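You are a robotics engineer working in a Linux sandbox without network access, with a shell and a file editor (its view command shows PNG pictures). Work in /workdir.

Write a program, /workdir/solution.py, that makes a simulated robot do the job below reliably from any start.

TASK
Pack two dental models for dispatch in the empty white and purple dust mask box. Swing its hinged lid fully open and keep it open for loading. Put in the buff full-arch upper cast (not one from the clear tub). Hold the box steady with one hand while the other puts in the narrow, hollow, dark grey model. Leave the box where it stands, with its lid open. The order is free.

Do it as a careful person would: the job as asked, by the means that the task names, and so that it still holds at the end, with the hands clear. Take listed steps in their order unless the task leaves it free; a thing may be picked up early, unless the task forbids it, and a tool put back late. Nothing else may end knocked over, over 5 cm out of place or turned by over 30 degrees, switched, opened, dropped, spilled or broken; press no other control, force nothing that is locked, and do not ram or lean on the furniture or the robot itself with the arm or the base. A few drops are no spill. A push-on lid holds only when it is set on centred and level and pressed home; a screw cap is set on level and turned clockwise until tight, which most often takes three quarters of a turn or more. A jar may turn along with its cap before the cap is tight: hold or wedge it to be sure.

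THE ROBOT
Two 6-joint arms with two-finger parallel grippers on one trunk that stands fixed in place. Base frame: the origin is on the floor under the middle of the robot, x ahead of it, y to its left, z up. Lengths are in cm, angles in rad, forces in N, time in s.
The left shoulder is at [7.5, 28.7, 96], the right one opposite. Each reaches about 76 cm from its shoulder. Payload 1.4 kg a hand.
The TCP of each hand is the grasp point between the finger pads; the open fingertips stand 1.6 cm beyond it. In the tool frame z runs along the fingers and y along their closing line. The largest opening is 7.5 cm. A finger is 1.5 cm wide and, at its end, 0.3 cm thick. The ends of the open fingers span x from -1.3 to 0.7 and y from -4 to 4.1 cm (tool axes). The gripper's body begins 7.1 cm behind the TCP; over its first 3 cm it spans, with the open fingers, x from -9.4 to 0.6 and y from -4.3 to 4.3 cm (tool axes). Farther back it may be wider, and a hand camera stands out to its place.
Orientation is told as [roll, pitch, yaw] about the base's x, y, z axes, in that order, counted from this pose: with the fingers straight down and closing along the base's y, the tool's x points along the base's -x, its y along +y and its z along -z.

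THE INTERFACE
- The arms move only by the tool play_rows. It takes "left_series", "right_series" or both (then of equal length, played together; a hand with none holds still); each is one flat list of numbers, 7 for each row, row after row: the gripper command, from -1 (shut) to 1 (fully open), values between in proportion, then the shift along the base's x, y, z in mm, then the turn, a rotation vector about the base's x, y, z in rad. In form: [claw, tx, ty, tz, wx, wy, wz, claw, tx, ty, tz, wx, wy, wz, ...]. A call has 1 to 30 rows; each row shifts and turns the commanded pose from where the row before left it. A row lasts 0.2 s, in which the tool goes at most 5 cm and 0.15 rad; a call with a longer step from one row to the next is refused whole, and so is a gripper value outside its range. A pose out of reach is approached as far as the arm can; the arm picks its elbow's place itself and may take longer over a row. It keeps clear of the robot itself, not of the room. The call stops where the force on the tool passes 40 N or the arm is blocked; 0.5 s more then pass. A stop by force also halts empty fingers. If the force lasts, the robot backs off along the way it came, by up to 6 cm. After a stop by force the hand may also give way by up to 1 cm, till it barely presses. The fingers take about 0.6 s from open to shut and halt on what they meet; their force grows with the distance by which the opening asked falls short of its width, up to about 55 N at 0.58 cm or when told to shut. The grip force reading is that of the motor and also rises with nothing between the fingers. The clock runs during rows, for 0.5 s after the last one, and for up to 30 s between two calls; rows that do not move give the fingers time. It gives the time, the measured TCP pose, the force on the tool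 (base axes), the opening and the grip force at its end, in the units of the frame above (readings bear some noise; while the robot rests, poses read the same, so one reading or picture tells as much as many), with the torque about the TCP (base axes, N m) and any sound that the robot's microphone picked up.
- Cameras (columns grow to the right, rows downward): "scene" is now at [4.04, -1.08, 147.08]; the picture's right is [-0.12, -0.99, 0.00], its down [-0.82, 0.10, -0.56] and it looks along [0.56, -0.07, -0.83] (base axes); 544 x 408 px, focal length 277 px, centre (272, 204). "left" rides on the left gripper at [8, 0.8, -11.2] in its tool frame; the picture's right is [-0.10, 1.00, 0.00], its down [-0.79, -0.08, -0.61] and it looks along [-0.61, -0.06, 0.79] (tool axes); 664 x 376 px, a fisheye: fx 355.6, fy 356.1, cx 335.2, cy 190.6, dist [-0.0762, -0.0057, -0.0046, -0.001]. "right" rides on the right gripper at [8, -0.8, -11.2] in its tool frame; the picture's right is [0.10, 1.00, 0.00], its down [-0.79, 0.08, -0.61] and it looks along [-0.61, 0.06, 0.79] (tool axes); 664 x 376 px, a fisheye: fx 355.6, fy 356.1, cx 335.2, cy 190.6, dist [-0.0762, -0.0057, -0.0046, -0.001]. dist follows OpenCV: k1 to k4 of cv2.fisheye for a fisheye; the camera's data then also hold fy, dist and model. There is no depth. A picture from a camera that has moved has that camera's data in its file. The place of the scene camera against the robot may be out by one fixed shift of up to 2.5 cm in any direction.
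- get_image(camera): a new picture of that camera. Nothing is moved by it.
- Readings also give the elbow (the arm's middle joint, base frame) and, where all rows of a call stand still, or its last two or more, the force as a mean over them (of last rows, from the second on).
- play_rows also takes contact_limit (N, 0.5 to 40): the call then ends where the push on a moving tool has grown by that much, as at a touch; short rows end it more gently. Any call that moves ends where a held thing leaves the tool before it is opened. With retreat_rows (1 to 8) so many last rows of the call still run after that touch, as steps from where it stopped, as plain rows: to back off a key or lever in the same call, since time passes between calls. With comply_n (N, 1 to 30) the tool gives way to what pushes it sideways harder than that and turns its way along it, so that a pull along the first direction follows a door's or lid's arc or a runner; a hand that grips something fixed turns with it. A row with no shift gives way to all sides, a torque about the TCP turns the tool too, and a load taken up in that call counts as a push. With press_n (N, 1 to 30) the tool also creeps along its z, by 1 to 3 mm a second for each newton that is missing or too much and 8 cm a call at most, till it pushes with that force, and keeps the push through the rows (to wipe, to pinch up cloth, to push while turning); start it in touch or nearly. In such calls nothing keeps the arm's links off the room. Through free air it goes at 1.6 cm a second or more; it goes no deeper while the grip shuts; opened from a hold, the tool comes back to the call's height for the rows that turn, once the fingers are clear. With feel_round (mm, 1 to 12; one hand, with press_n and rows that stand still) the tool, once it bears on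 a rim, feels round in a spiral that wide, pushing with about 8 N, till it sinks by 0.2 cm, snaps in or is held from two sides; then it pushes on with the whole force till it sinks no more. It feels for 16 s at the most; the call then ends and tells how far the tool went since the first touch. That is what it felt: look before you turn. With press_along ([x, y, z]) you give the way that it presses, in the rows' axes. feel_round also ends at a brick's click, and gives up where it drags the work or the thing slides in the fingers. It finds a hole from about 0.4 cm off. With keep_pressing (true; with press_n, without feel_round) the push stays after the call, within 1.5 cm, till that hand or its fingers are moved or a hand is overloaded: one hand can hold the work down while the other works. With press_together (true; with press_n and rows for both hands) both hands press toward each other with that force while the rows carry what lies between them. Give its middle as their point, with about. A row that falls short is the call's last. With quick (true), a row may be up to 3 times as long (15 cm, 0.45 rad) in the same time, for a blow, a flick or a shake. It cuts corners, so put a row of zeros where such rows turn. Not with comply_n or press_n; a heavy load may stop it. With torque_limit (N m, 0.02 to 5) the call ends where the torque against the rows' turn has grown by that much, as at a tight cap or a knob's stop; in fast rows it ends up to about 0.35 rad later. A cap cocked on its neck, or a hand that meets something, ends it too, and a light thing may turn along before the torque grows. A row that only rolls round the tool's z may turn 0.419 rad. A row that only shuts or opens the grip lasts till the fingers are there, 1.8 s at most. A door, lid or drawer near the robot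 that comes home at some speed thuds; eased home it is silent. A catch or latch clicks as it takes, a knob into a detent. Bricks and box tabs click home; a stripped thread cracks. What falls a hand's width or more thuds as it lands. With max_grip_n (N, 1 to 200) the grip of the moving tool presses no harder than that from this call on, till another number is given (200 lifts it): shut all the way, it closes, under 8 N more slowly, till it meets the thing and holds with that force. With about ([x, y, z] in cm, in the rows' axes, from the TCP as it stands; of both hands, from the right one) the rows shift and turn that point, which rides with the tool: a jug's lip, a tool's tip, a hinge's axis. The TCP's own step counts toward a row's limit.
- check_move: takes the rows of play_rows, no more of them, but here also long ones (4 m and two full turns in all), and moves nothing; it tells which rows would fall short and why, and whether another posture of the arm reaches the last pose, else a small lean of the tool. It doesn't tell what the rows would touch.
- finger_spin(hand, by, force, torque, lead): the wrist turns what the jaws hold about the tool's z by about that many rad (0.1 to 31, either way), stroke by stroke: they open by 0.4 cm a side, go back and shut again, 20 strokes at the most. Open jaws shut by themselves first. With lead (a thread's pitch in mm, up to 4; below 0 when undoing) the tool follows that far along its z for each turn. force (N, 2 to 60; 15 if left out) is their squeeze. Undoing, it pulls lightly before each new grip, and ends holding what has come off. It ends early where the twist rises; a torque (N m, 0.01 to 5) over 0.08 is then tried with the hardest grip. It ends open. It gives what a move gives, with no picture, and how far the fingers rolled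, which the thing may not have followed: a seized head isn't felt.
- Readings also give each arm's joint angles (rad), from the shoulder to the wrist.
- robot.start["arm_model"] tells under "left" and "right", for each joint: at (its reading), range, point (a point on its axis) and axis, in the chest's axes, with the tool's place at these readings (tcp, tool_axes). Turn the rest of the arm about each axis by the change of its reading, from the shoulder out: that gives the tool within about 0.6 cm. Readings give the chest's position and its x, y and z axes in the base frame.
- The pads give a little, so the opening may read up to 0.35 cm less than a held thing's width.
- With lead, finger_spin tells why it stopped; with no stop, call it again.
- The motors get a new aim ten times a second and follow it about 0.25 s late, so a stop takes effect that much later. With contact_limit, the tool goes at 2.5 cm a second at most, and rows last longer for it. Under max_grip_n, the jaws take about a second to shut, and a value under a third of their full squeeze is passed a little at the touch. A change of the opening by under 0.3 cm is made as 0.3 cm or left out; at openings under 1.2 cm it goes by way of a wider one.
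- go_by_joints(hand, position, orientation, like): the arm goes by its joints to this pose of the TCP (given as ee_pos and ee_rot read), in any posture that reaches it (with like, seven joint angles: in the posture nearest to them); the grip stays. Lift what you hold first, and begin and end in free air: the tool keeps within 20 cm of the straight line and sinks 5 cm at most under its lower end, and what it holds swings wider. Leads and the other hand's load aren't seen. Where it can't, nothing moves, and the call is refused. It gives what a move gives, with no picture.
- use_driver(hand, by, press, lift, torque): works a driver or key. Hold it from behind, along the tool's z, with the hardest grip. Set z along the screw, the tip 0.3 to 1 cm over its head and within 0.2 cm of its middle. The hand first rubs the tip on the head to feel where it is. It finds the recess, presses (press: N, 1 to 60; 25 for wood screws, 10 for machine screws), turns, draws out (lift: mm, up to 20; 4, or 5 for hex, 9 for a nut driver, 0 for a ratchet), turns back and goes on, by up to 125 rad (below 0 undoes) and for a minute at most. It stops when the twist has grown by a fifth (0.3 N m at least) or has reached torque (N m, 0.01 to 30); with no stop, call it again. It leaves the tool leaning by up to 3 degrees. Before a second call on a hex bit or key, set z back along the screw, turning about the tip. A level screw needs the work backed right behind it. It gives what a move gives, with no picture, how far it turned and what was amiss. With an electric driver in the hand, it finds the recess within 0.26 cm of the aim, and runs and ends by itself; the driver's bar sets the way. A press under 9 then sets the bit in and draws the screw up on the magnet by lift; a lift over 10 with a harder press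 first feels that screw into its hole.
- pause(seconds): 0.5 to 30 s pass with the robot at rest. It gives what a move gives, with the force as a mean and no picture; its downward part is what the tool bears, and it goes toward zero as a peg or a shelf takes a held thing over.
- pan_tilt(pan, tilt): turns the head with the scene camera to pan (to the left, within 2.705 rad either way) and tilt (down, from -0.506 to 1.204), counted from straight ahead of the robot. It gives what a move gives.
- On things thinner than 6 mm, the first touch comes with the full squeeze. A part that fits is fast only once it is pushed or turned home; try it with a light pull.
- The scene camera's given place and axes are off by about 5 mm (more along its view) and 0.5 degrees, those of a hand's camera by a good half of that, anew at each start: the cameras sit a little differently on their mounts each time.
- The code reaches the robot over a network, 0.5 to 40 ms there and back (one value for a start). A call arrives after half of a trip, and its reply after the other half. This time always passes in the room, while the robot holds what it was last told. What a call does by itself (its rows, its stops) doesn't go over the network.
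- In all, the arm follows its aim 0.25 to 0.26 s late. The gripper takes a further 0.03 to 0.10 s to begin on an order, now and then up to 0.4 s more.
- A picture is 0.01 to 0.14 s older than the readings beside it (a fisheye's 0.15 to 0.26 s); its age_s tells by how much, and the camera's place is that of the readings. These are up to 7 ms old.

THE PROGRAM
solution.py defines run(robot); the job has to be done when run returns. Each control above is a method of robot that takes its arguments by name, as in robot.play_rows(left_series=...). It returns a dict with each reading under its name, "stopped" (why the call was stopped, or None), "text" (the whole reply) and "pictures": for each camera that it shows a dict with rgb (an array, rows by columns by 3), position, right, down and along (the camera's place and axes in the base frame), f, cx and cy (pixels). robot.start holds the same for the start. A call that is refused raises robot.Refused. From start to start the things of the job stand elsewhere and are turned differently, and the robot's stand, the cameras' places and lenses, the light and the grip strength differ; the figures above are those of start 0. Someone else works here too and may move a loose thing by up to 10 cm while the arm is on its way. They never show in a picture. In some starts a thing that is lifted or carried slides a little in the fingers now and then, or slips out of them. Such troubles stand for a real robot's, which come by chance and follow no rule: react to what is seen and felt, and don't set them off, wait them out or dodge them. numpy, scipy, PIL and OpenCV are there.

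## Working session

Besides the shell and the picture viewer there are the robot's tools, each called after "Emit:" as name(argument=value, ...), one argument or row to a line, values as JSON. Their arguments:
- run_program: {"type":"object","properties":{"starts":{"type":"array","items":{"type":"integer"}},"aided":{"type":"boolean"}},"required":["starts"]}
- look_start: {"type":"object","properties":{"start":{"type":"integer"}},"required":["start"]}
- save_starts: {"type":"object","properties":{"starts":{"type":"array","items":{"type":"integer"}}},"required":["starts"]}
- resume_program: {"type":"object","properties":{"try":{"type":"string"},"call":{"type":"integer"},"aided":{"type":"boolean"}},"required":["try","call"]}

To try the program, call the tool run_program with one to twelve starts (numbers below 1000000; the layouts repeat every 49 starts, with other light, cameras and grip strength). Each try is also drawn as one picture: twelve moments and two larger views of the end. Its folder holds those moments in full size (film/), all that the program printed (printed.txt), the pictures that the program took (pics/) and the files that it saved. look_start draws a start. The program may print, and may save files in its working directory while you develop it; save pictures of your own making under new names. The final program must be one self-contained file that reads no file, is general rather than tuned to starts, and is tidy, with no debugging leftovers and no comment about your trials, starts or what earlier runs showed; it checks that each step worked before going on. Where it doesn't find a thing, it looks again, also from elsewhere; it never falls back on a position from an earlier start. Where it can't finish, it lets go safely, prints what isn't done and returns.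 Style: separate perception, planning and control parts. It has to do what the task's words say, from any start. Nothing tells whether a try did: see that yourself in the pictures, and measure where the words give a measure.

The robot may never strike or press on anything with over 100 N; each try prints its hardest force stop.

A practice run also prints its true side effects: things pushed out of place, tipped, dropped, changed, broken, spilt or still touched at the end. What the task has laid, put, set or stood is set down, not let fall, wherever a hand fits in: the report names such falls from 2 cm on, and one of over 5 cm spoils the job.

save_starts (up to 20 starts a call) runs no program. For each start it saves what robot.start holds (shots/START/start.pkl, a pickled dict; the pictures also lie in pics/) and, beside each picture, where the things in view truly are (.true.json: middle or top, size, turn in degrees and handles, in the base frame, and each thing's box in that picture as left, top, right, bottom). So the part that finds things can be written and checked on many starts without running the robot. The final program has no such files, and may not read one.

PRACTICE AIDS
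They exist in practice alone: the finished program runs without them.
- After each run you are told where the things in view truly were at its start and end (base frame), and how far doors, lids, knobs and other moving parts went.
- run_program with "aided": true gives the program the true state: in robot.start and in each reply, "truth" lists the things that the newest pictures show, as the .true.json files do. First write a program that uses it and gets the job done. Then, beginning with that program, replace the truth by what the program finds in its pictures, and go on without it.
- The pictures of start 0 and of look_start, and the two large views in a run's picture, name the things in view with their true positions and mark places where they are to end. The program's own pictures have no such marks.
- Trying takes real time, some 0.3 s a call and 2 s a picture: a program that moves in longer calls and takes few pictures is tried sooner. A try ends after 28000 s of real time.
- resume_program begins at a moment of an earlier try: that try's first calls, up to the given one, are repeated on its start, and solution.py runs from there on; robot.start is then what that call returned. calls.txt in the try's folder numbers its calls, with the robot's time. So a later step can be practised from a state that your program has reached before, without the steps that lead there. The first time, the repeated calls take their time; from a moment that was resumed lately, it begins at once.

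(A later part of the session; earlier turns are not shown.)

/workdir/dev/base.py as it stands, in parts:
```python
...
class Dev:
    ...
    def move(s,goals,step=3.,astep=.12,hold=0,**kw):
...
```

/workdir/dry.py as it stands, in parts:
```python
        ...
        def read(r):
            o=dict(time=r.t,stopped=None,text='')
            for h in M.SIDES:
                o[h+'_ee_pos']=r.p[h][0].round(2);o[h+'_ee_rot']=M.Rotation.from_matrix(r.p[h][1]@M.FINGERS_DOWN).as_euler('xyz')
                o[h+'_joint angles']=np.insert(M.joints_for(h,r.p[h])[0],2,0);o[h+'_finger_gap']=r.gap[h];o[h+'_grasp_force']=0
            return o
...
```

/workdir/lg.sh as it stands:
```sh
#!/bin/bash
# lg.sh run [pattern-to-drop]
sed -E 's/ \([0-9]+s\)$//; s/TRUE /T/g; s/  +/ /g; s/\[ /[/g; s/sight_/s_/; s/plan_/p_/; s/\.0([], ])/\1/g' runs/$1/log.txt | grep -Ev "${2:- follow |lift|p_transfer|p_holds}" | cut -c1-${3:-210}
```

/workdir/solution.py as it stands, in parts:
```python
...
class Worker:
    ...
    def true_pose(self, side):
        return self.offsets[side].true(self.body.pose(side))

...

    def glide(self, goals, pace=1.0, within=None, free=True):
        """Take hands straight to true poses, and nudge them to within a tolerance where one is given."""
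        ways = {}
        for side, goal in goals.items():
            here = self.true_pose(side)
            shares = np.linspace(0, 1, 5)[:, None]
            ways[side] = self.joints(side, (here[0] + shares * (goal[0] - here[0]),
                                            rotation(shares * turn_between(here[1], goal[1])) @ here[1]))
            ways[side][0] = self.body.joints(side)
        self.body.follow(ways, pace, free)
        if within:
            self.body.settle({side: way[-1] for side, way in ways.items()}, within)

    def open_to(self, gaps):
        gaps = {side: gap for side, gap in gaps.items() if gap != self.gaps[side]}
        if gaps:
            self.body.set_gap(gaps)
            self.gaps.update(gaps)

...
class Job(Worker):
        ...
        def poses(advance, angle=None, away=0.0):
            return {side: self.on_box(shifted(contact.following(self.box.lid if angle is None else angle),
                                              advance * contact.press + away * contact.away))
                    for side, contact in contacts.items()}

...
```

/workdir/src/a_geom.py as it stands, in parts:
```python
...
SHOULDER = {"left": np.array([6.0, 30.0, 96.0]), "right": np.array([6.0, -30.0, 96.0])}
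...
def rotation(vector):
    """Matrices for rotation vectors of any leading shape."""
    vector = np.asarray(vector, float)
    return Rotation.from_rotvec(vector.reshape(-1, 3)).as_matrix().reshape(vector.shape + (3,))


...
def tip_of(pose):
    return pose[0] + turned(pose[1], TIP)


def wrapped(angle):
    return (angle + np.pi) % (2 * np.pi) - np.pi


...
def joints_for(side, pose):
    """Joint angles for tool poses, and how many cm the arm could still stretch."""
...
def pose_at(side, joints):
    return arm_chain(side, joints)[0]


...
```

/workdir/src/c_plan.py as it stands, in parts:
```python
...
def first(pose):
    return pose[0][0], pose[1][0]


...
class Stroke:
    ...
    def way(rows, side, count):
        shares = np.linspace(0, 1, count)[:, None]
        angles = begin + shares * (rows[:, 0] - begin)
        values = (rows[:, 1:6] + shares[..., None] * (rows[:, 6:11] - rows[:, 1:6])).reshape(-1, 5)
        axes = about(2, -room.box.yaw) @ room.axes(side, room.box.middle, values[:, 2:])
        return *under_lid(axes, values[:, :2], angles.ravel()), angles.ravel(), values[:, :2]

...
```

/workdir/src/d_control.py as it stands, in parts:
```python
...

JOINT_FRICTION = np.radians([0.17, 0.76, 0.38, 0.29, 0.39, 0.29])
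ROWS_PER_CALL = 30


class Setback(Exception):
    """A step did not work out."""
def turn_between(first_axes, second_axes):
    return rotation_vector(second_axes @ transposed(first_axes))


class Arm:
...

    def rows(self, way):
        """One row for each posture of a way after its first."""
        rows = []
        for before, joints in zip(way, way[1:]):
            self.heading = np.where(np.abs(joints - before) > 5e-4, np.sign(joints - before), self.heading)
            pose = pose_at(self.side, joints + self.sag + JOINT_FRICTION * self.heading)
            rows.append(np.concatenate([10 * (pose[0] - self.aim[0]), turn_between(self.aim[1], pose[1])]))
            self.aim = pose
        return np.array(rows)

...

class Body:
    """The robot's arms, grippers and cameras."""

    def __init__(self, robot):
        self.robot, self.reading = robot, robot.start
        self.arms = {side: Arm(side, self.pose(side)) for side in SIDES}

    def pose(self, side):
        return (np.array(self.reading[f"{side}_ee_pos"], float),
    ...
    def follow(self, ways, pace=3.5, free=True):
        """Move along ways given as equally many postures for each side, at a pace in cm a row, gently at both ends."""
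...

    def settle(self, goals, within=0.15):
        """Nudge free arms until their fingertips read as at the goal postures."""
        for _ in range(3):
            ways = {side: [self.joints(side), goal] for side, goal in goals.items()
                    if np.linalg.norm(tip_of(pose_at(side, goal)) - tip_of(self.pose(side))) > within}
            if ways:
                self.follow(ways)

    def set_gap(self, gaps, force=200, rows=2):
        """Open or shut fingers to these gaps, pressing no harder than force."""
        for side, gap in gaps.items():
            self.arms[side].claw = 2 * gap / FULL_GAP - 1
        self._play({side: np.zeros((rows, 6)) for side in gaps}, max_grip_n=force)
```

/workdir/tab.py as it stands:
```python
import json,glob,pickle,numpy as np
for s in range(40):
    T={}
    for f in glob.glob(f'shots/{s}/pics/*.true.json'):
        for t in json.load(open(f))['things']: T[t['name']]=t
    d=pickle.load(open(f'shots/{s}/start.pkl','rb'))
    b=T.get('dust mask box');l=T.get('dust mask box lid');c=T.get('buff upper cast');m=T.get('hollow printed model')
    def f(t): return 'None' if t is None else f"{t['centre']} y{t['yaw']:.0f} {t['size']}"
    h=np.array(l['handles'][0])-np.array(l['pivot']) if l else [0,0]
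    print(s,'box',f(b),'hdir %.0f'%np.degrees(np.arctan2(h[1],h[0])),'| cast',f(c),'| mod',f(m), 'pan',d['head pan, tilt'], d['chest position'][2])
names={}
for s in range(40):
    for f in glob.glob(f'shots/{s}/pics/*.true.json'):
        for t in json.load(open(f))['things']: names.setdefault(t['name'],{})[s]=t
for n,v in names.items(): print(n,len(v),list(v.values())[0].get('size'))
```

```bash
cd /workdir && ./lg.sh 014_start22 " follow |lift|p_holds" 190 | head -60
```

```text
[12] calibrate box 64.3 8 161 lid 0 T[64.1, 7.5] 160 t0 lid -0 L[0.09 0.11 0.1 ][-0. -0.1 0.8] R[0.66 -0.23 -0.31][1.8 4.1 -3.8] H[-0.49 -0.37 -0.99] <346 0.99 d0.12 l0> <345 0.99 d0.01 l0> 
[12] p_crack 0.00 ang 41 [6. -4.6] b17 [5.9 4.6] b12
[15] s_box #5 l box 64.3 8 161 lid 0 T[64.1, 7.5] 160 t0 lid -0 [-0.04 0.23 0.12][-0.1 -0.6 0.6] <157 0.90 d0.13 l0>
[18] s_box #6 r box 64.3 8 161 lid 0 T[64.1, 7.5] 160 t0 lid -0 [0.65 0.07 -1.54][2.4 3.9 -1.7] <203 0.85 d0.17 l-1>
[44] survey #7 box 64.7 8.3 162 lid 52 T[64.3, 7.5] 162 t0 lid 44.3 <275 0.87 d0.16 l52> <257 0.90 d0.15 l46> b[49. -11.1 76. ] 152 up-0.5 d[48.6 27.9 75.3] 174 up1 | T[50, -11.7, 75.4] 122 
[44] p_stroke l 0.00 ->113
[47] s_box #9 l box 64.7 8.1 162 lid 49 T[64.3, 7.5] 162 t0 lid 44.3 [-0.02 0.21 0.12][-0.1 -0.5 0.7] <220 0.81 d0.16 l49> <65 0.38 d0.42 l52>
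[52] survey #10 box 64.6 8.1 162 lid 105 T[64.3, 7.5] 162 t0 lid 106.4 <235 0.83 d0.15 l105> <224 0.78 d0.15 l106> b[50.2 -11.5 75.3] 129 up1 d[48.6 28.1 75.3] 178 up1 | T[50, -11.7, 75.4] 1
[52] p_transfer l dark model 0.60 fall 1.3 at [1.9 0.6 2.7] -79 up0.9
[52] p_transfer l dark model 3.08 fall 2.5 at [-4.4 -0.5 3.9] -154 up0.1
[52] p_transfer l dark model 7.82 fall 3.8 at [-5.5 -1.1 5.2] -135 up-0.1
[52] p_transfer l dark model 2.55 fall 2.5 at [-3.7 -0.2 3.9] -141 up0.1
[52] p_transfer r dark model 4.63 fall 3.3 at [3.5 -0.4 4.8] 11 up0.6
[52] p_roles dark model l 4.3 press 1.8
[52] p_transfer r buff cast 9.43 fall 3.3 at [2.2 -0.5 4.7] 107 up0.7
[52] p_transfer l buff cast 1.73 fall 2 at [0.4 0.9 3.4] -52 up1.0
[52] p_roles buff cast l 1.7 
[56] s_thing #11 l True [50. -11.7 75.3] 124 up1 T[50, -11.7, 75.4] 122 t0
[56] p_transfer l buff cast 1.71 fall 2 at [0.4 0.8 3.4] -53 up1.0
[58] s_thing #12 l True [50. -11.9 75.3] 122 up1 T[50, -11.7, 75.4] 122 t0
[67] set_gap l gap 1.43 F 31.2
[67] PRINT Setback: the fingers did not shut well on the buff cast T[64.3, 7.5] 162 t0 lid 106.4
[72] survey #13 box 64.6 8.1 162 lid 105 T[64.3, 7.5] 162 t0 lid 106.4 <236 0.84 d0.14 l105> <224 0.78 d0.15 l106> b[51.3 -11.5 76. ] 153 up-0.5 d[48.6 28.1 75.3] 179 up1 | T[52.1, -12, 75.4
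[72] p_transfer l dark model 0.70 fall 1.6 at [4.3 0.8 3. ] 104 up0.9
[72] p_transfer l dark model 7.70 fall 4 at [-0.3 0.8 5.4] -34 up0.3
[72] p_transfer l dark model 3.58 fall 3.1 at [-2.4 -0.2 4.5] -143 up0.1
[72] p_transfer l dark model 4.81 fall 3.3 at [-2.9 -1.2 4.8] 56 up0.8
[72] p_transfer l dark model 5.77 fall 3.6 at [-3.7 -2.1 5.1] 38 up0.4
[72] p_transfer r dark model 4.72 fall 3.3 at [2.4 -0.2 4.7] 2 up0.6
[72] p_transfer r dark model 53.08 fall 3.1 at [-2.3 1.7 4.5] -175 up-0.1
[72] p_roles dark model l 5.3 press 1.7
[72] p_transfer r buff cast 9.71 fall 3.2 at [2.4 -1. 4.7] -1 up-0.5
[72] p_transfer l buff cast 2.63 fall 2.1 at [0.4 1.3 3.5] -5 up0.5
[72] p_roles buff cast l 2.6 
[75] s_thing #14 l True [52.5 -11.6 75.3] 129 up1 T[52.1, -12, 75.4] 127 t0
[75] p_transfer l buff cast 1.73 fall 2 at [0.3 1. 3.4] -52 up1.0
[77] s_thing #15 l True [52.4 -11.7 75.3] 126 up1 T[52.1, -12, 75.4] 127 t0
[83] NOTE ['stopped in row 3 (left hand): the held thing left the tool; the commanded pose is now the measured one'] stopped in row 3 (left hand): the held thing left the tool; the commanded
[83] PRINT Setback: a move was stopped: stopped in row 3 (left hand): the held thing left the tool; the commanded pose is now the measured one T[64.3, 7.5] 162 t0 lid 106.4
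[88] survey #16 box 64.6 8.1 162 lid 105 T[64.3, 7.5] 162 t0 lid 106.4 <233 0.82 d0.14 l105> <225 0.77 d0.15 l106> b[54.7 -11.7 75.3] 129 up1 d[48.6 27.8 75.3] 175 up1 | T[54.4, -11.9, 75.4]
[88] p_transfer l dark model 0.73 fall 1.6 at [3.1 0.3 3. ] -90 up0.9
[88] p_transfer l dark model 5.07 fall 3.8 at [-0.1 0.9 5.2] -21 up0.3
[88] p_transfer l dark model 7.92 fall 3.9 at [0.4 0.8 5.3] -34 up0.3
[88] p_transfer l dark model 4.71 fall 3.8 at [-3.6 0.2 5.2] 158 up0.6
[88] p_transfer l dark model 5.45 fall 3.7 at [-3.5 -2. 5.2] 37 up0.4
[88] p_transfer r dark model 4.53 fall 3.4 at [2.6 -1.5 4.8] -85 up1.0
[88] p_transfer r dark model 32.91 fall 2.8 at [2.2 1.1 4.2] -176 up-0.1
[88] p_transfer r dark model 32.31 fall 3.6 at [-6.1 -0.1 5. ] -29 up0.9
[88] p_roles dark model l 6.4 press 1.7
[88] p_transfer r buff cast 5.91 fall 3.8 at [3.1 -0.3 5.2] 99 up0.8
[88] p_transfer l buff cast 1.75 fall 2.1 at [0.3 0.9 3.5] -52 up1.0
[88] p_roles buff cast l 1.7 
[91] s_thing #17 l True [54.7 -12. 75.3] 132 up1 T[54.4, -11.9, 75.4] 128 t0
[91] p_transfer l buff cast 1.72 fall 2 at [0.4 0.9 3.5] -52 up1.0
[93] s_thing #18 l True [54.5 -11.2 75.3] 129 up1 T[54.4, -11.9, 75.4] 128 t0
[96] set_gap l gap 1.26 F 29.5
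[96] PRINT Setback: the fingers did not shut well on the buff cast T[64.3, 7.5] 162 t0 lid 106.4
[101] survey #19 box 64.6 8.1 162 lid 105 T[64.3, 7.5] 162 t0 lid 106.4 <234 0.83 d0.15 l105> <222 0.77 d0.15 l106> b[56.5 -10.5 76. ] 170 up-0.5 d[48.6 27.9 75.3] 175 up1 | T[57.4, -11.2, 7
[101] p_transfer l dark model 0.65 fall 1.5 at [2.9 0.1 2.9] -115 up0.9
[101] p_transfer l dark model 5.61 fall 3.8 at [-0.3 -1.5 5.2] -148 up-0.2
```

```bash
cd /workdir && cat dry.py; cat t_p3.py; cat t_snap.py
```

```text
# offline dry run: ideal arms, perception replaced by the layout's truth. usage: dry.py starts...
import sys,os,glob,json,pickle,time,importlib.util,numpy as np
from multiprocessing import Pool
def one(s):
    os.makedirs(f'/tmp/dry{s}',exist_ok=True);os.chdir(f'/tmp/dry{s}')
    src=''.join(open(f).read() for f in sorted(glob.glob('/workdir/src/[a-e]*.py')))
    import types;M=types.ModuleType('sol');sys.modules['sol']=M;g=M.__dict__;exec(compile(src,'sol','exec'),g)
    T={t['name']:t for f in glob.glob(f'/workdir/shots/{s}/pics/*.true.json') for t in json.load(open(f))['things']}
    b=T['dust mask box'];P=lambda n:(np.array([*T[n]['centre'][:2],75.3]),M.about(2,np.radians(T[n]['yaw'])))
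    st=pickle.load(open(f'/workdir/shots/{s}/start.pkl','rb'))
    class R:
        Refused=KeyError
        def __init__(r):
            r.start=st;r.t=0;r.gap=dict.fromkeys(M.SIDES,7.5);r.width={}
            r.p={h:(np.array(st[h+'_ee_pos']),M.Rotation.from_euler('xyz',st[h+'_ee_rot']).as_matrix()@M.FINGERS_DOWN) for h in M.SIDES}
        def read(r):
            o=dict(time=r.t,stopped=None,text='')
            for h in M.SIDES:
                o[h+'_ee_pos']=r.p[h][0].round(2);o[h+'_ee_rot']=M.Rotation.from_matrix(r.p[h][1]@M.FINGERS_DOWN).as_euler('xyz')
                o[h+'_joint angles']=np.insert(M.joints_for(h,r.p[h])[0],2,0);o[h+'_finger_gap']=r.gap[h];o[h+'_grasp_force']=0
            return o
        def play_rows(r,max_grip_n=200,**k):
            for h in M.SIDES:
                rows=np.reshape(k.get(h+'_series',[]),(-1,7));assert len(rows)<=30
                for row in rows:
                    assert np.linalg.norm(row[1:4])<=50 and np.linalg.norm(row[4:])<=.15 and abs(row[0])<=1
                    r.p[h]=r.p[h][0]+row[1:4]/10,M.rotation(row[4:])@r.p[h][1]
                    if row[0]>-1: r.width.pop(h,0)
                    elif 15<max_grip_n<100: r.width[h]=W['width']
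                    r.gap[h]=max((row[0]+1)*3.75,r.width.get(h,0))
                if len(rows): n=len(rows)
            r.t+=.2*n+.5;return r.read()
        def pan_tilt(r,**k): return r.read()
    W={};M.JOINT_FRICTION=M.JOINT_FRICTION*0;Wk=M.Worker
    def calibrate(j):
        j.box=M.Box(*b['centre'][:2],np.radians(b['yaw']));j.things={M.CAST:P('buff upper cast'),M.MODEL:P('hollow printed model')}
        for h in M.SIDES: j.go_look(h,j.box.middle,25)
        j.park();j.sightings['left'].append(1)
    Wk.calibrate=calibrate;Wk.survey=lambda j:None;Wk.sight_box=lambda j,*a,**k:None;Wk.sight_thing=lambda j,*a,**k:True
    Wk.sight_in_box=lambda j,c,sh:(sh in j.packed or j.packed.append(sh),True)[1]
    if hasattr(Wk,'sight_held'): Wk.sight_held=lambda j,side,sh,held:held
    pt=M.plan_transfer
    def ptw(*a,**k): r=pt(*a,**k);W['width']=r.width;return r
    M.plan_transfer=ptw
    H=open('/workdir/dev/hooks.py').read().replace("if n=='get_image'","if 0").replace("if G.get('watch') and","if 0 and");exec(compile(H,'hooks','exec'),g)
    t=time.time();M.run(R());L=open('log.txt').read().split('\n')
    keep=[l.split('] ',1)[-1] for l in L if any(w in l for w in('plan_path','plan_look','PRINT','Error','plan_roles'))]
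    tr=[l.split('] ',1)[-1].split(' at')[0][14:]+' x'+l.split('[')[2].split()[0] for l,m in zip(L,L[1:]) if 'plan_transfer' in l and ('sight_thing' in m or 'plan_path' in m)]
    ho=[l.split('plan_holds ')[1][:9] for l in L if 'plan_holds' in l]
    import re
    return re.sub(r' \(\d+s\)|plan_|buff |dark ','',f"{s:2d} {time.time()-t:.0f}s {'; '.join(keep)} || {'; '.join(tr)}")
if __name__=='__main__':
    for r in Pool(2,maxtasksperchild=1).imap(one,[int(x) for x in sys.argv[1:]]): print(r,flush=True)
from t_plan import *
def one(a):
    s,=a;rng=np.random.default_rng(s);t=time.time();r=room_of(s,LID_STOP);o=''
    for sh,h,rr in ((CAST,'right',r),(CAST,'left',r),(MODEL,'left',r.without(CAST)),(MODEL,'right',r.without(CAST))):
        c=plan_transfer(rr,h,sh,rng);o+=f'{sh.name[0]}{h[0]} {c.cost:5.1f} f{c.fall:.1f} x{compose(c.place.pose,c.held)[0][0]:+.0f} | '
    return f'{s:2d} {o} {time.time()-t:.0f}s'
if __name__=='__main__':
    print('\n'.join(Pool(2).map(one,[(int(s),) for s in sys.argv[1:]],1)))
from lib import *
# usage: t_snap.py out run nums...
out,run=sys.argv[1:3];ims=[]
for n in sys.argv[3:]:
    f=glob.glob(f'runs/{run}/snap{int(n):02d}_*.pkl')[0]
    S0=pickle.load(open(f,'rb'));S,v,tb=loadsnap(f,S0['mounts'].get(S0['name'],np.zeros(3)))
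    im=np.clip(v.rgb[...,::-1]*1.2,0,255).astype(np.uint8)
    if S['box']: drawbox(v,Sighting(Box(*S['box']),Offset(*S['off'][S['name']])),im)
    cv2.putText(im,f"{n} {S['name']}",(5,20),0,.6,(0,255,255),2);ims.append(cv2.copyMakeBorder(im,0,408-im.shape[0],0,664-im.shape[1],0))
while len(ims)%2: ims.append(0*ims[0])
cv2.imwrite(out,np.vstack([np.hstack(ims[i:i+2]) for i in range(0,len(ims),2)]))
```

```bash
cd /workdir && python - <<'E'
import re
p='src/d_control.py';s=open(p).read()
s=s.replace('''JOINT_FRICTION = np.radians([0.17, 0.76, 0.38, 0.29, 0.39, 0.29])
ROWS_PER_CALL = 30
''','''JOINT_FRICTION = np.radians([0.16, 0.0, 0.29, 0.22, 0.26, 0.2])
FRICTION_PER_CM_OF_REACH = np.radians([0.0, 0.0125, 0.0, 0.0, 0.0, 0.0])
ROWS_PER_CALL = 30
''')
old=s[s.index('    def rows(self, way):'):s.index('class Body:')]
new='''    def lead(self, joints):
        """How far the command must be ahead of the joints for them to get there."""
        reach = np.linalg.norm((pose_at(self.side, joints)[0] - SHOULDER[self.side])[:2])
        return self.sag + (JOINT_FRICTION + FRICTION_PER_CM_OF_REACH * reach) * self.heading

    def rows(self, way):
        """One row for each posture of a way after its first."""
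        rows, passed = [], way[0]
        for before, joints in zip(way, way[1:]):
            moved = np.abs(joints - passed) > 0.002
            self.heading, passed = np.where(moved, np.sign(joints - passed), self.heading), np.where(moved, joints, passed)
            self.sag = self.sag * np.exp(-np.abs(joints - before).max() / 0.6)
            pose = pose_at(self.side, joints + self.lead(joints))
            rows.append(np.concatenate([10 * (pose[0] - self.aim[0]), turn_between(self.aim[1], pose[1])]))
            self.aim = pose
        return np.array(rows)

    def learn(self, joints):
        """Take note of where a free motion came to rest."""
        surplus = wrapped(joints_for(self.side, self.aim)[0] - joints) - self.lead(joints)
        self.sag = np.clip(self.sag + surplus, -0.06, 0.06)


'''
s=s.replace(old,new)
old=s[s.index('    def settle(self'):s.index('    def set_gap(')]
s=s.replace(old,'')
open(p,'w').write(s)

p='src/e_job.py';s=open(p).read()
old=s[s.index('    def glide(self'):s.index('    def open_to(')]
new='''    def glide(self, goals, pace=1.0, free=True):
        """Take hands straight to true poses."""
        ways = {}
        for side, goal in goals.items():
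            here = self.true_pose(side)
            shares = np.linspace(0, 1, 5)[:, None]
            ways[side] = self.joints(side, (here[0] + shares * (goal[0] - here[0]),
                                            rotation(shares * turn_between(here[1], goal[1])) @ here[1]))
            ways[side][0] = self.body.joints(side)
        self.body.follow(ways, pace, free)

    def descend(self, side, move, steps):
        """Come in to a move's pose by stages, each of which makes up for the error of the one before."""
        for step in steps:
            self.glide({side: move.at(step)})
            short = (tip_of(self.true_pose(side)) - tip_of(move.at(step))) @ move.out
            self.exits[side] = (steps[0] + 1 - step) * move.out
            if short > 0.9 and step < steps[1]:
                raise Setback(f"something is in the way of the {side} hand")

'''
s=s.replace(old,new)
open(p,'w').write(s)
E
python tab.py | head -45
```

```text
0 box [63.0, -5.0, 77.4] y156 [18.5, 9.2, 6.8] hdir 66 | cast [55.6, -20.5, 75.4] y138 [6.3, 6.0, 2.8] | mod [64.1, 18.3, 75.4] y158 [3.8, 7.8, 2.9] pan [-0.124, 0.976] 96.0
1 box [61.9, -0.2, 77.4] y-90 [18.5, 9.2, 6.8] hdir 180 | cast [37.8, -6.8, 75.4] y-133 [6.3, 6.0, 2.8] | mod [56.9, 14.9, 75.4] y-53 [3.8, 7.8, 2.9] pan [0.314, 0.906] 96.01
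2 box [69.5, 4.8, 77.4] y-49 [18.5, 9.2, 6.8] hdir -139 | cast [49.8, -21.4, 75.4] y-114 [6.3, 6.0, 2.8] | mod [54.4, 6.0, 75.4] y-166 [3.8, 7.8, 2.9] pan [0.024, 0.953] 95.99
3 box [60.4, -3.8, 77.4] y175 [18.5, 9.2, 6.8] hdir 85 | cast [47.4, -22.2, 75.4] y160 [6.3, 6.0, 2.8] | mod [46.3, 7.2, 75.4] y-23 [3.8, 7.8, 2.9] pan [0.138, 1.068] 95.99
4 box [63.3, 2.4, 77.4] y-131 [18.5, 9.2, 6.8] hdir 139 | cast [41.3, -9.7, 75.4] y178 [6.3, 6.0, 2.8] | mod [40.3, 19.6, 75.4] y-86 [3.8, 7.8, 2.9] pan [0.195, 1.014] 95.98
5 box [59.4, -3.4, 77.4] y35 [18.5, 9.2, 6.8] hdir -56 | cast [40.2, -14.5, 75.4] y-138 [6.3, 6.0, 2.8] | mod [42.5, 24.2, 75.4] y168 [3.8, 7.8, 2.9] pan [0.0, 1.1] 96.01
6 box [61.0, -2.7, 77.4] y87 [18.5, 9.2, 6.8] hdir -3 | cast [51.6, -27.2, 75.4] y-168 [6.3, 6.0, 2.8] | mod [37.7, 13.6, 75.4] y41 [3.8, 7.8, 2.9] pan [0.133, 0.824] 95.99
7 box [55.9, -1.0, 77.4] y-110 [18.5, 9.2, 6.8] hdir 160 | cast [47.0, -28.9, 75.4] y163 [6.3, 6.0, 2.8] | mod [66.6, 15.6, 75.4] y144 [3.8, 7.8, 2.9] pan [0.005, 0.853] 96.0
8 box [50.7, 1.8, 77.4] y53 [18.5, 9.2, 6.8] hdir -37 | cast [51.9, -26.5, 75.4] y-104 [6.3, 6.0, 2.8] | mod [35.1, 18.4, 75.4] y166 [3.8, 7.8, 2.9] pan [-0.29, 1.164] 96.0
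9 box [51.9, 1.9, 77.4] y-45 [18.5, 9.2, 6.8] hdir -134 | cast [41.7, -13.8, 75.4] y-1 [6.3, 6.0, 2.8] | mod [39.6, 23.8, 75.4] y4 [3.8, 7.8, 2.9] pan [-0.047, 0.899] 96.01
10 box [68.9, 1.1, 77.4] y93 [18.5, 9.2, 6.8] hdir 3 | cast [49.3, -6.6, 75.4] y-1 [6.3, 6.0, 2.8] | mod [48.8, 11.3, 75.4] y138 [3.8, 7.8, 2.9] pan [-0.176, 0.946] 96.01
11 box [67.0, 8.6, 77.4] y81 [18.5, 9.2, 6.8] hdir -9 | cast [46.1, -14.1, 75.4] y113 [6.3, 6.0, 2.8] | mod [48.7, 22.6, 75.4] y172 [3.8, 7.8, 2.9] pan [-0.216, 0.827] 95.99
12 box [62.9, -4.1, 77.4] y33 [18.5, 9.2, 6.8] hdir -57 | cast [44.8, -15.9, 75.4] y-65 [6.3, 6.0, 2.8] | mod [42.4, 9.5, 75.4] y-120 [3.8, 7.8, 2.9] pan [0.126, 0.949] 96.0
13 box [58.5, -2.1, 77.4] y-146 [18.5, 9.2, 6.8] hdir 123 | cast [41.7, -28.2, 75.4] y-17 [6.3, 6.0, 2.8] | mod [39.9, 15.5, 75.4] y44 [3.8, 7.8, 2.9] pan [-0.033, 0.93] 96.0
14 box [65.9, 0.5, 77.4] y-51 [18.5, 9.2, 6.8] hdir -141 | cast [52.3, -28.6, 75.4] y-40 [6.3, 6.0, 2.8] | mod [56.1, 16.6, 75.4] y138 [3.8, 7.8, 2.9] pan [-0.073, 1.018] 95.99
15 box [57.8, 8.6, 77.4] y116 [18.5, 9.2, 6.8] hdir 26 | cast [42.4, -7.8, 75.4] y-130 [6.3, 6.0, 2.8] | mod [42.5, 13.9, 75.4] y88 [3.8, 7.8, 2.9] pan [0.398, 1.091] 96.0
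16 box [59.0, 3.6, 77.4] y-59 [18.5, 9.2, 6.8] hdir -148 | cast [57.4, -11.9, 75.4] y-9 [6.3, 6.0, 2.8] | mod [43.0, 14.6, 75.4] y-43 [3.8, 7.8, 2.9] pan [0.122, 1.089] 95.99
17 box [61.5, 0.2, 77.4] y39 [18.5, 9.2, 6.8] hdir -51 | cast [45.1, -9.2, 75.4] y40 [6.3, 6.0, 2.8] | mod [41.4, 13.5, 75.4] y75 [3.8, 7.8, 2.9] pan [0.101, 1.134] 95.99
18 box [58.1, 12.4, 77.4] y-65 [18.5, 9.2, 6.8] hdir -156 | cast [45.0, -25.7, 75.4] y-14 [6.3, 6.0, 2.8] | mod [34.8, 14.0, 75.4] y-11 [3.8, 7.8, 2.9] pan [0.059, 1.056] 96.01
19 box [64.0, -4.4, 77.4] y121 [18.5, 9.2, 6.8] hdir 32 | cast [47.3, -26.5, 75.4] y-153 [6.3, 6.0, 2.8] | mod [52.2, 11.8, 75.4] y-169 [3.8, 7.8, 2.9] pan [-0.302, 0.831] 96.01
20 box [49.8, -5.8, 77.4] y-50 [18.5, 9.2, 6.8] hdir -140 | cast [40.6, -28.6, 75.4] y-92 [6.3, 6.0, 2.8] | mod [45.2, 13.7, 75.4] y-77 [3.8, 7.8, 2.9] pan [-0.475, 1.127] 96.01
21 box [48.1, -3.7, 77.4] y-155 [18.5, 9.2, 6.8] hdir 114 | cast [47.5, -18.3, 75.4] y-94 [6.3, 6.0, 2.8] | mod [38.1, 14.3, 75.4] y-43 [3.8, 7.8, 2.9] pan [-0.131, 0.915] 96.0
22 box [64.1, 7.5, 77.4] y160 [18.5, 9.2, 6.8] hdir 70 | cast [50.0, -11.7, 75.4] y122 [6.3, 6.0, 2.8] | mod [48.5, 27.4, 75.4] y176 [3.8, 7.8, 2.9] pan [0.25, 1.035] 95.99
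23 box [55.8, -4.3, 77.4] y-118 [18.5, 9.2, 6.8] hdir 152 | cast [38.2, -17.7, 75.4] y-79 [6.3, 6.0, 2.8] | mod [41.7, 11.1, 75.4] y-62 [3.8, 7.8, 2.9] pan [0.059, 1.159] 96.0
24 box [65.4, 2.3, 77.4] y66 [18.5, 9.2, 6.8] hdir -24 | cast [53.3, -30.1, 75.4] y29 [6.3, 6.0, 2.8] | mod [55.5, 18.1, 75.4] y-172 [3.8, 7.8, 2.9] pan [0.108, 1.004] 96.01
25 box [51.7, 6.4, 77.4] y-58 [18.5, 9.2, 6.8] hdir -148 | cast [37.1, -26.0, 75.4] y-142 [6.3, 6.0, 2.8] | mod [35.1, 15.1, 75.4] y127 [3.8, 7.8, 2.9] pan [-0.052, 0.977] 95.98
26 box [57.8, -4.4, 77.4] y-176 [18.5, 9.2, 6.8] hdir 94 | cast [60.4, -26.5, 75.4] y-49 [6.3, 6.0, 2.8] | mod [49.8, 10.4, 75.4] y-130 [3.8, 7.8, 2.9] pan [-0.44, 1.031] 95.99
27 box [59.8, 3.7, 77.4] y-131 [18.5, 9.2, 6.8] hdir 139 | cast [34.1, -7.7, 75.4] y-129 [6.3, 6.0, 2.8] | mod [41.2, 5.5, 75.4] y76 [3.8, 7.8, 2.9] pan [-0.106, 1.061] 96.01
28 box [61.0, 4.0, 77.4] y-90 [18.5, 9.2, 6.8] hdir 180 | cast [39.0, -7.7, 75.4] y-5 [6.3, 6.0, 2.8] | mod [43.3, 26.1, 75.4] y135 [3.8, 7.8, 2.9] pan [0.372, 0.88] 96.0
29 box [50.1, 1.5, 77.4] y-81 [18.5, 9.2, 6.8] hdir -171 | cast [47.7, -31.7, 75.4] y9 [6.3, 6.0, 2.8] | mod [58.3, 19.6, 75.4] y-86 [3.8, 7.8, 2.9] pan [0.101, 1.011] 95.99
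30 box [60.7, 4.8, 77.4] y-90 [18.5, 9.2, 6.8] hdir 180 | cast [41.5, -4.9, 75.4] y79 [6.3, 6.0, 2.8] | mod [43.9, 25.0, 75.4] y-116 [3.8, 7.8, 2.9] pan [-0.103, 0.92] 95.99
31 box [59.3, 6.5, 77.4] y-78 [18.5, 9.2, 6.8] hdir -167 | cast [47.7, -27.4, 75.4] y153 [6.3, 6.0, 2.8] | mod [39.4, 13.9, 75.4] y105 [3.8, 7.8, 2.9] pan [-0.063, 0.89] 96.02
32 box [49.6, -3.4, 77.4] y96 [18.5, 9.2, 6.8] hdir 6 | cast [52.1, -25.2, 75.4] y-64 [6.3, 6.0, 2.8] | mod [35.3, 10.2, 75.4] y94 [3.8, 7.8, 2.9] pan [0.009, 1.052] 96.01
33 box [69.2, 6.5, 77.4] y-55 [18.5, 9.2, 6.8] hdir -145 | cast [56.1, -20.5, 75.4] y18 [6.3, 6.0, 2.8] | mod [46.4, 10.0, 75.4] y-85 [3.8, 7.8, 2.9] pan [-0.241, 0.998] 95.99
34 box [69.0, -3.4, 77.4] y-31 [18.5, 9.2, 6.8] hdir -122 | cast [45.2, -18.2, 75.4] y111 [6.3, 6.0, 2.8] | mod [51.5, 12.0, 75.4] y163 [3.8, 7.8, 2.9] pan [0.229, 0.771] 96.01
35 box [56.5, -2.8, 77.4] y-39 [18.5, 9.2, 6.8] hdir -129 | cast [63.9, -20.7, 75.4] y60 [6.3, 6.0, 2.8] | mod [48.3, 16.5, 75.4] y12 [3.8, 7.8, 2.9] pan [-0.298, 0.923] 96.01
36 box [61.9, -0.1, 77.4] y61 [18.5, 9.2, 6.8] hdir -29 | cast [50.1, -28.3, 75.4] y26 [6.3, 6.0, 2.8] | mod [38.1, 11.7, 75.4] y71 [3.8, 7.8, 2.9] pan [-0.525, 1.201] 96.01
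37 box [51.8, 1.7, 77.4] y104 [18.5, 9.2, 6.8] hdir 14 | cast [47.1, -30.6, 75.4] y-177 [6.3, 6.0, 2.8] | mod [44.5, 24.0, 75.4] y95 [3.8, 7.8, 2.9] pan [-0.229, 1.19] 96.01
38 box [64.1, 7.2, 77.4] y0 [18.5, 9.2, 6.8] hdir -90 | cast [47.9, -11.4, 75.4] y133 [6.3, 6.0, 2.8] | mod [55.2, 17.8, 75.4] y-112 [3.8, 7.8, 2.9] pan [-0.007, 0.796] 95.99
39 box [56.7, -1.2, 77.4] y-103 [18.5, 9.2, 6.8] hdir 167 | cast [35.3, -12.7, 75.4] y-108 [6.3, 6.0, 2.8] | mod [36.6, 20.0, 75.4] y46 [3.8, 7.8, 2.9] pan [0.288, 0.899] 96.0
dust mask box lid 40 None
buff upper cast 40 [6.3, 6.0, 2.8]
dust mask box 40 [18.5, 9.2, 6.8]
hollow printed model 40 [3.8, 7.8, 2.9]
microfibre cloth 1 None
```

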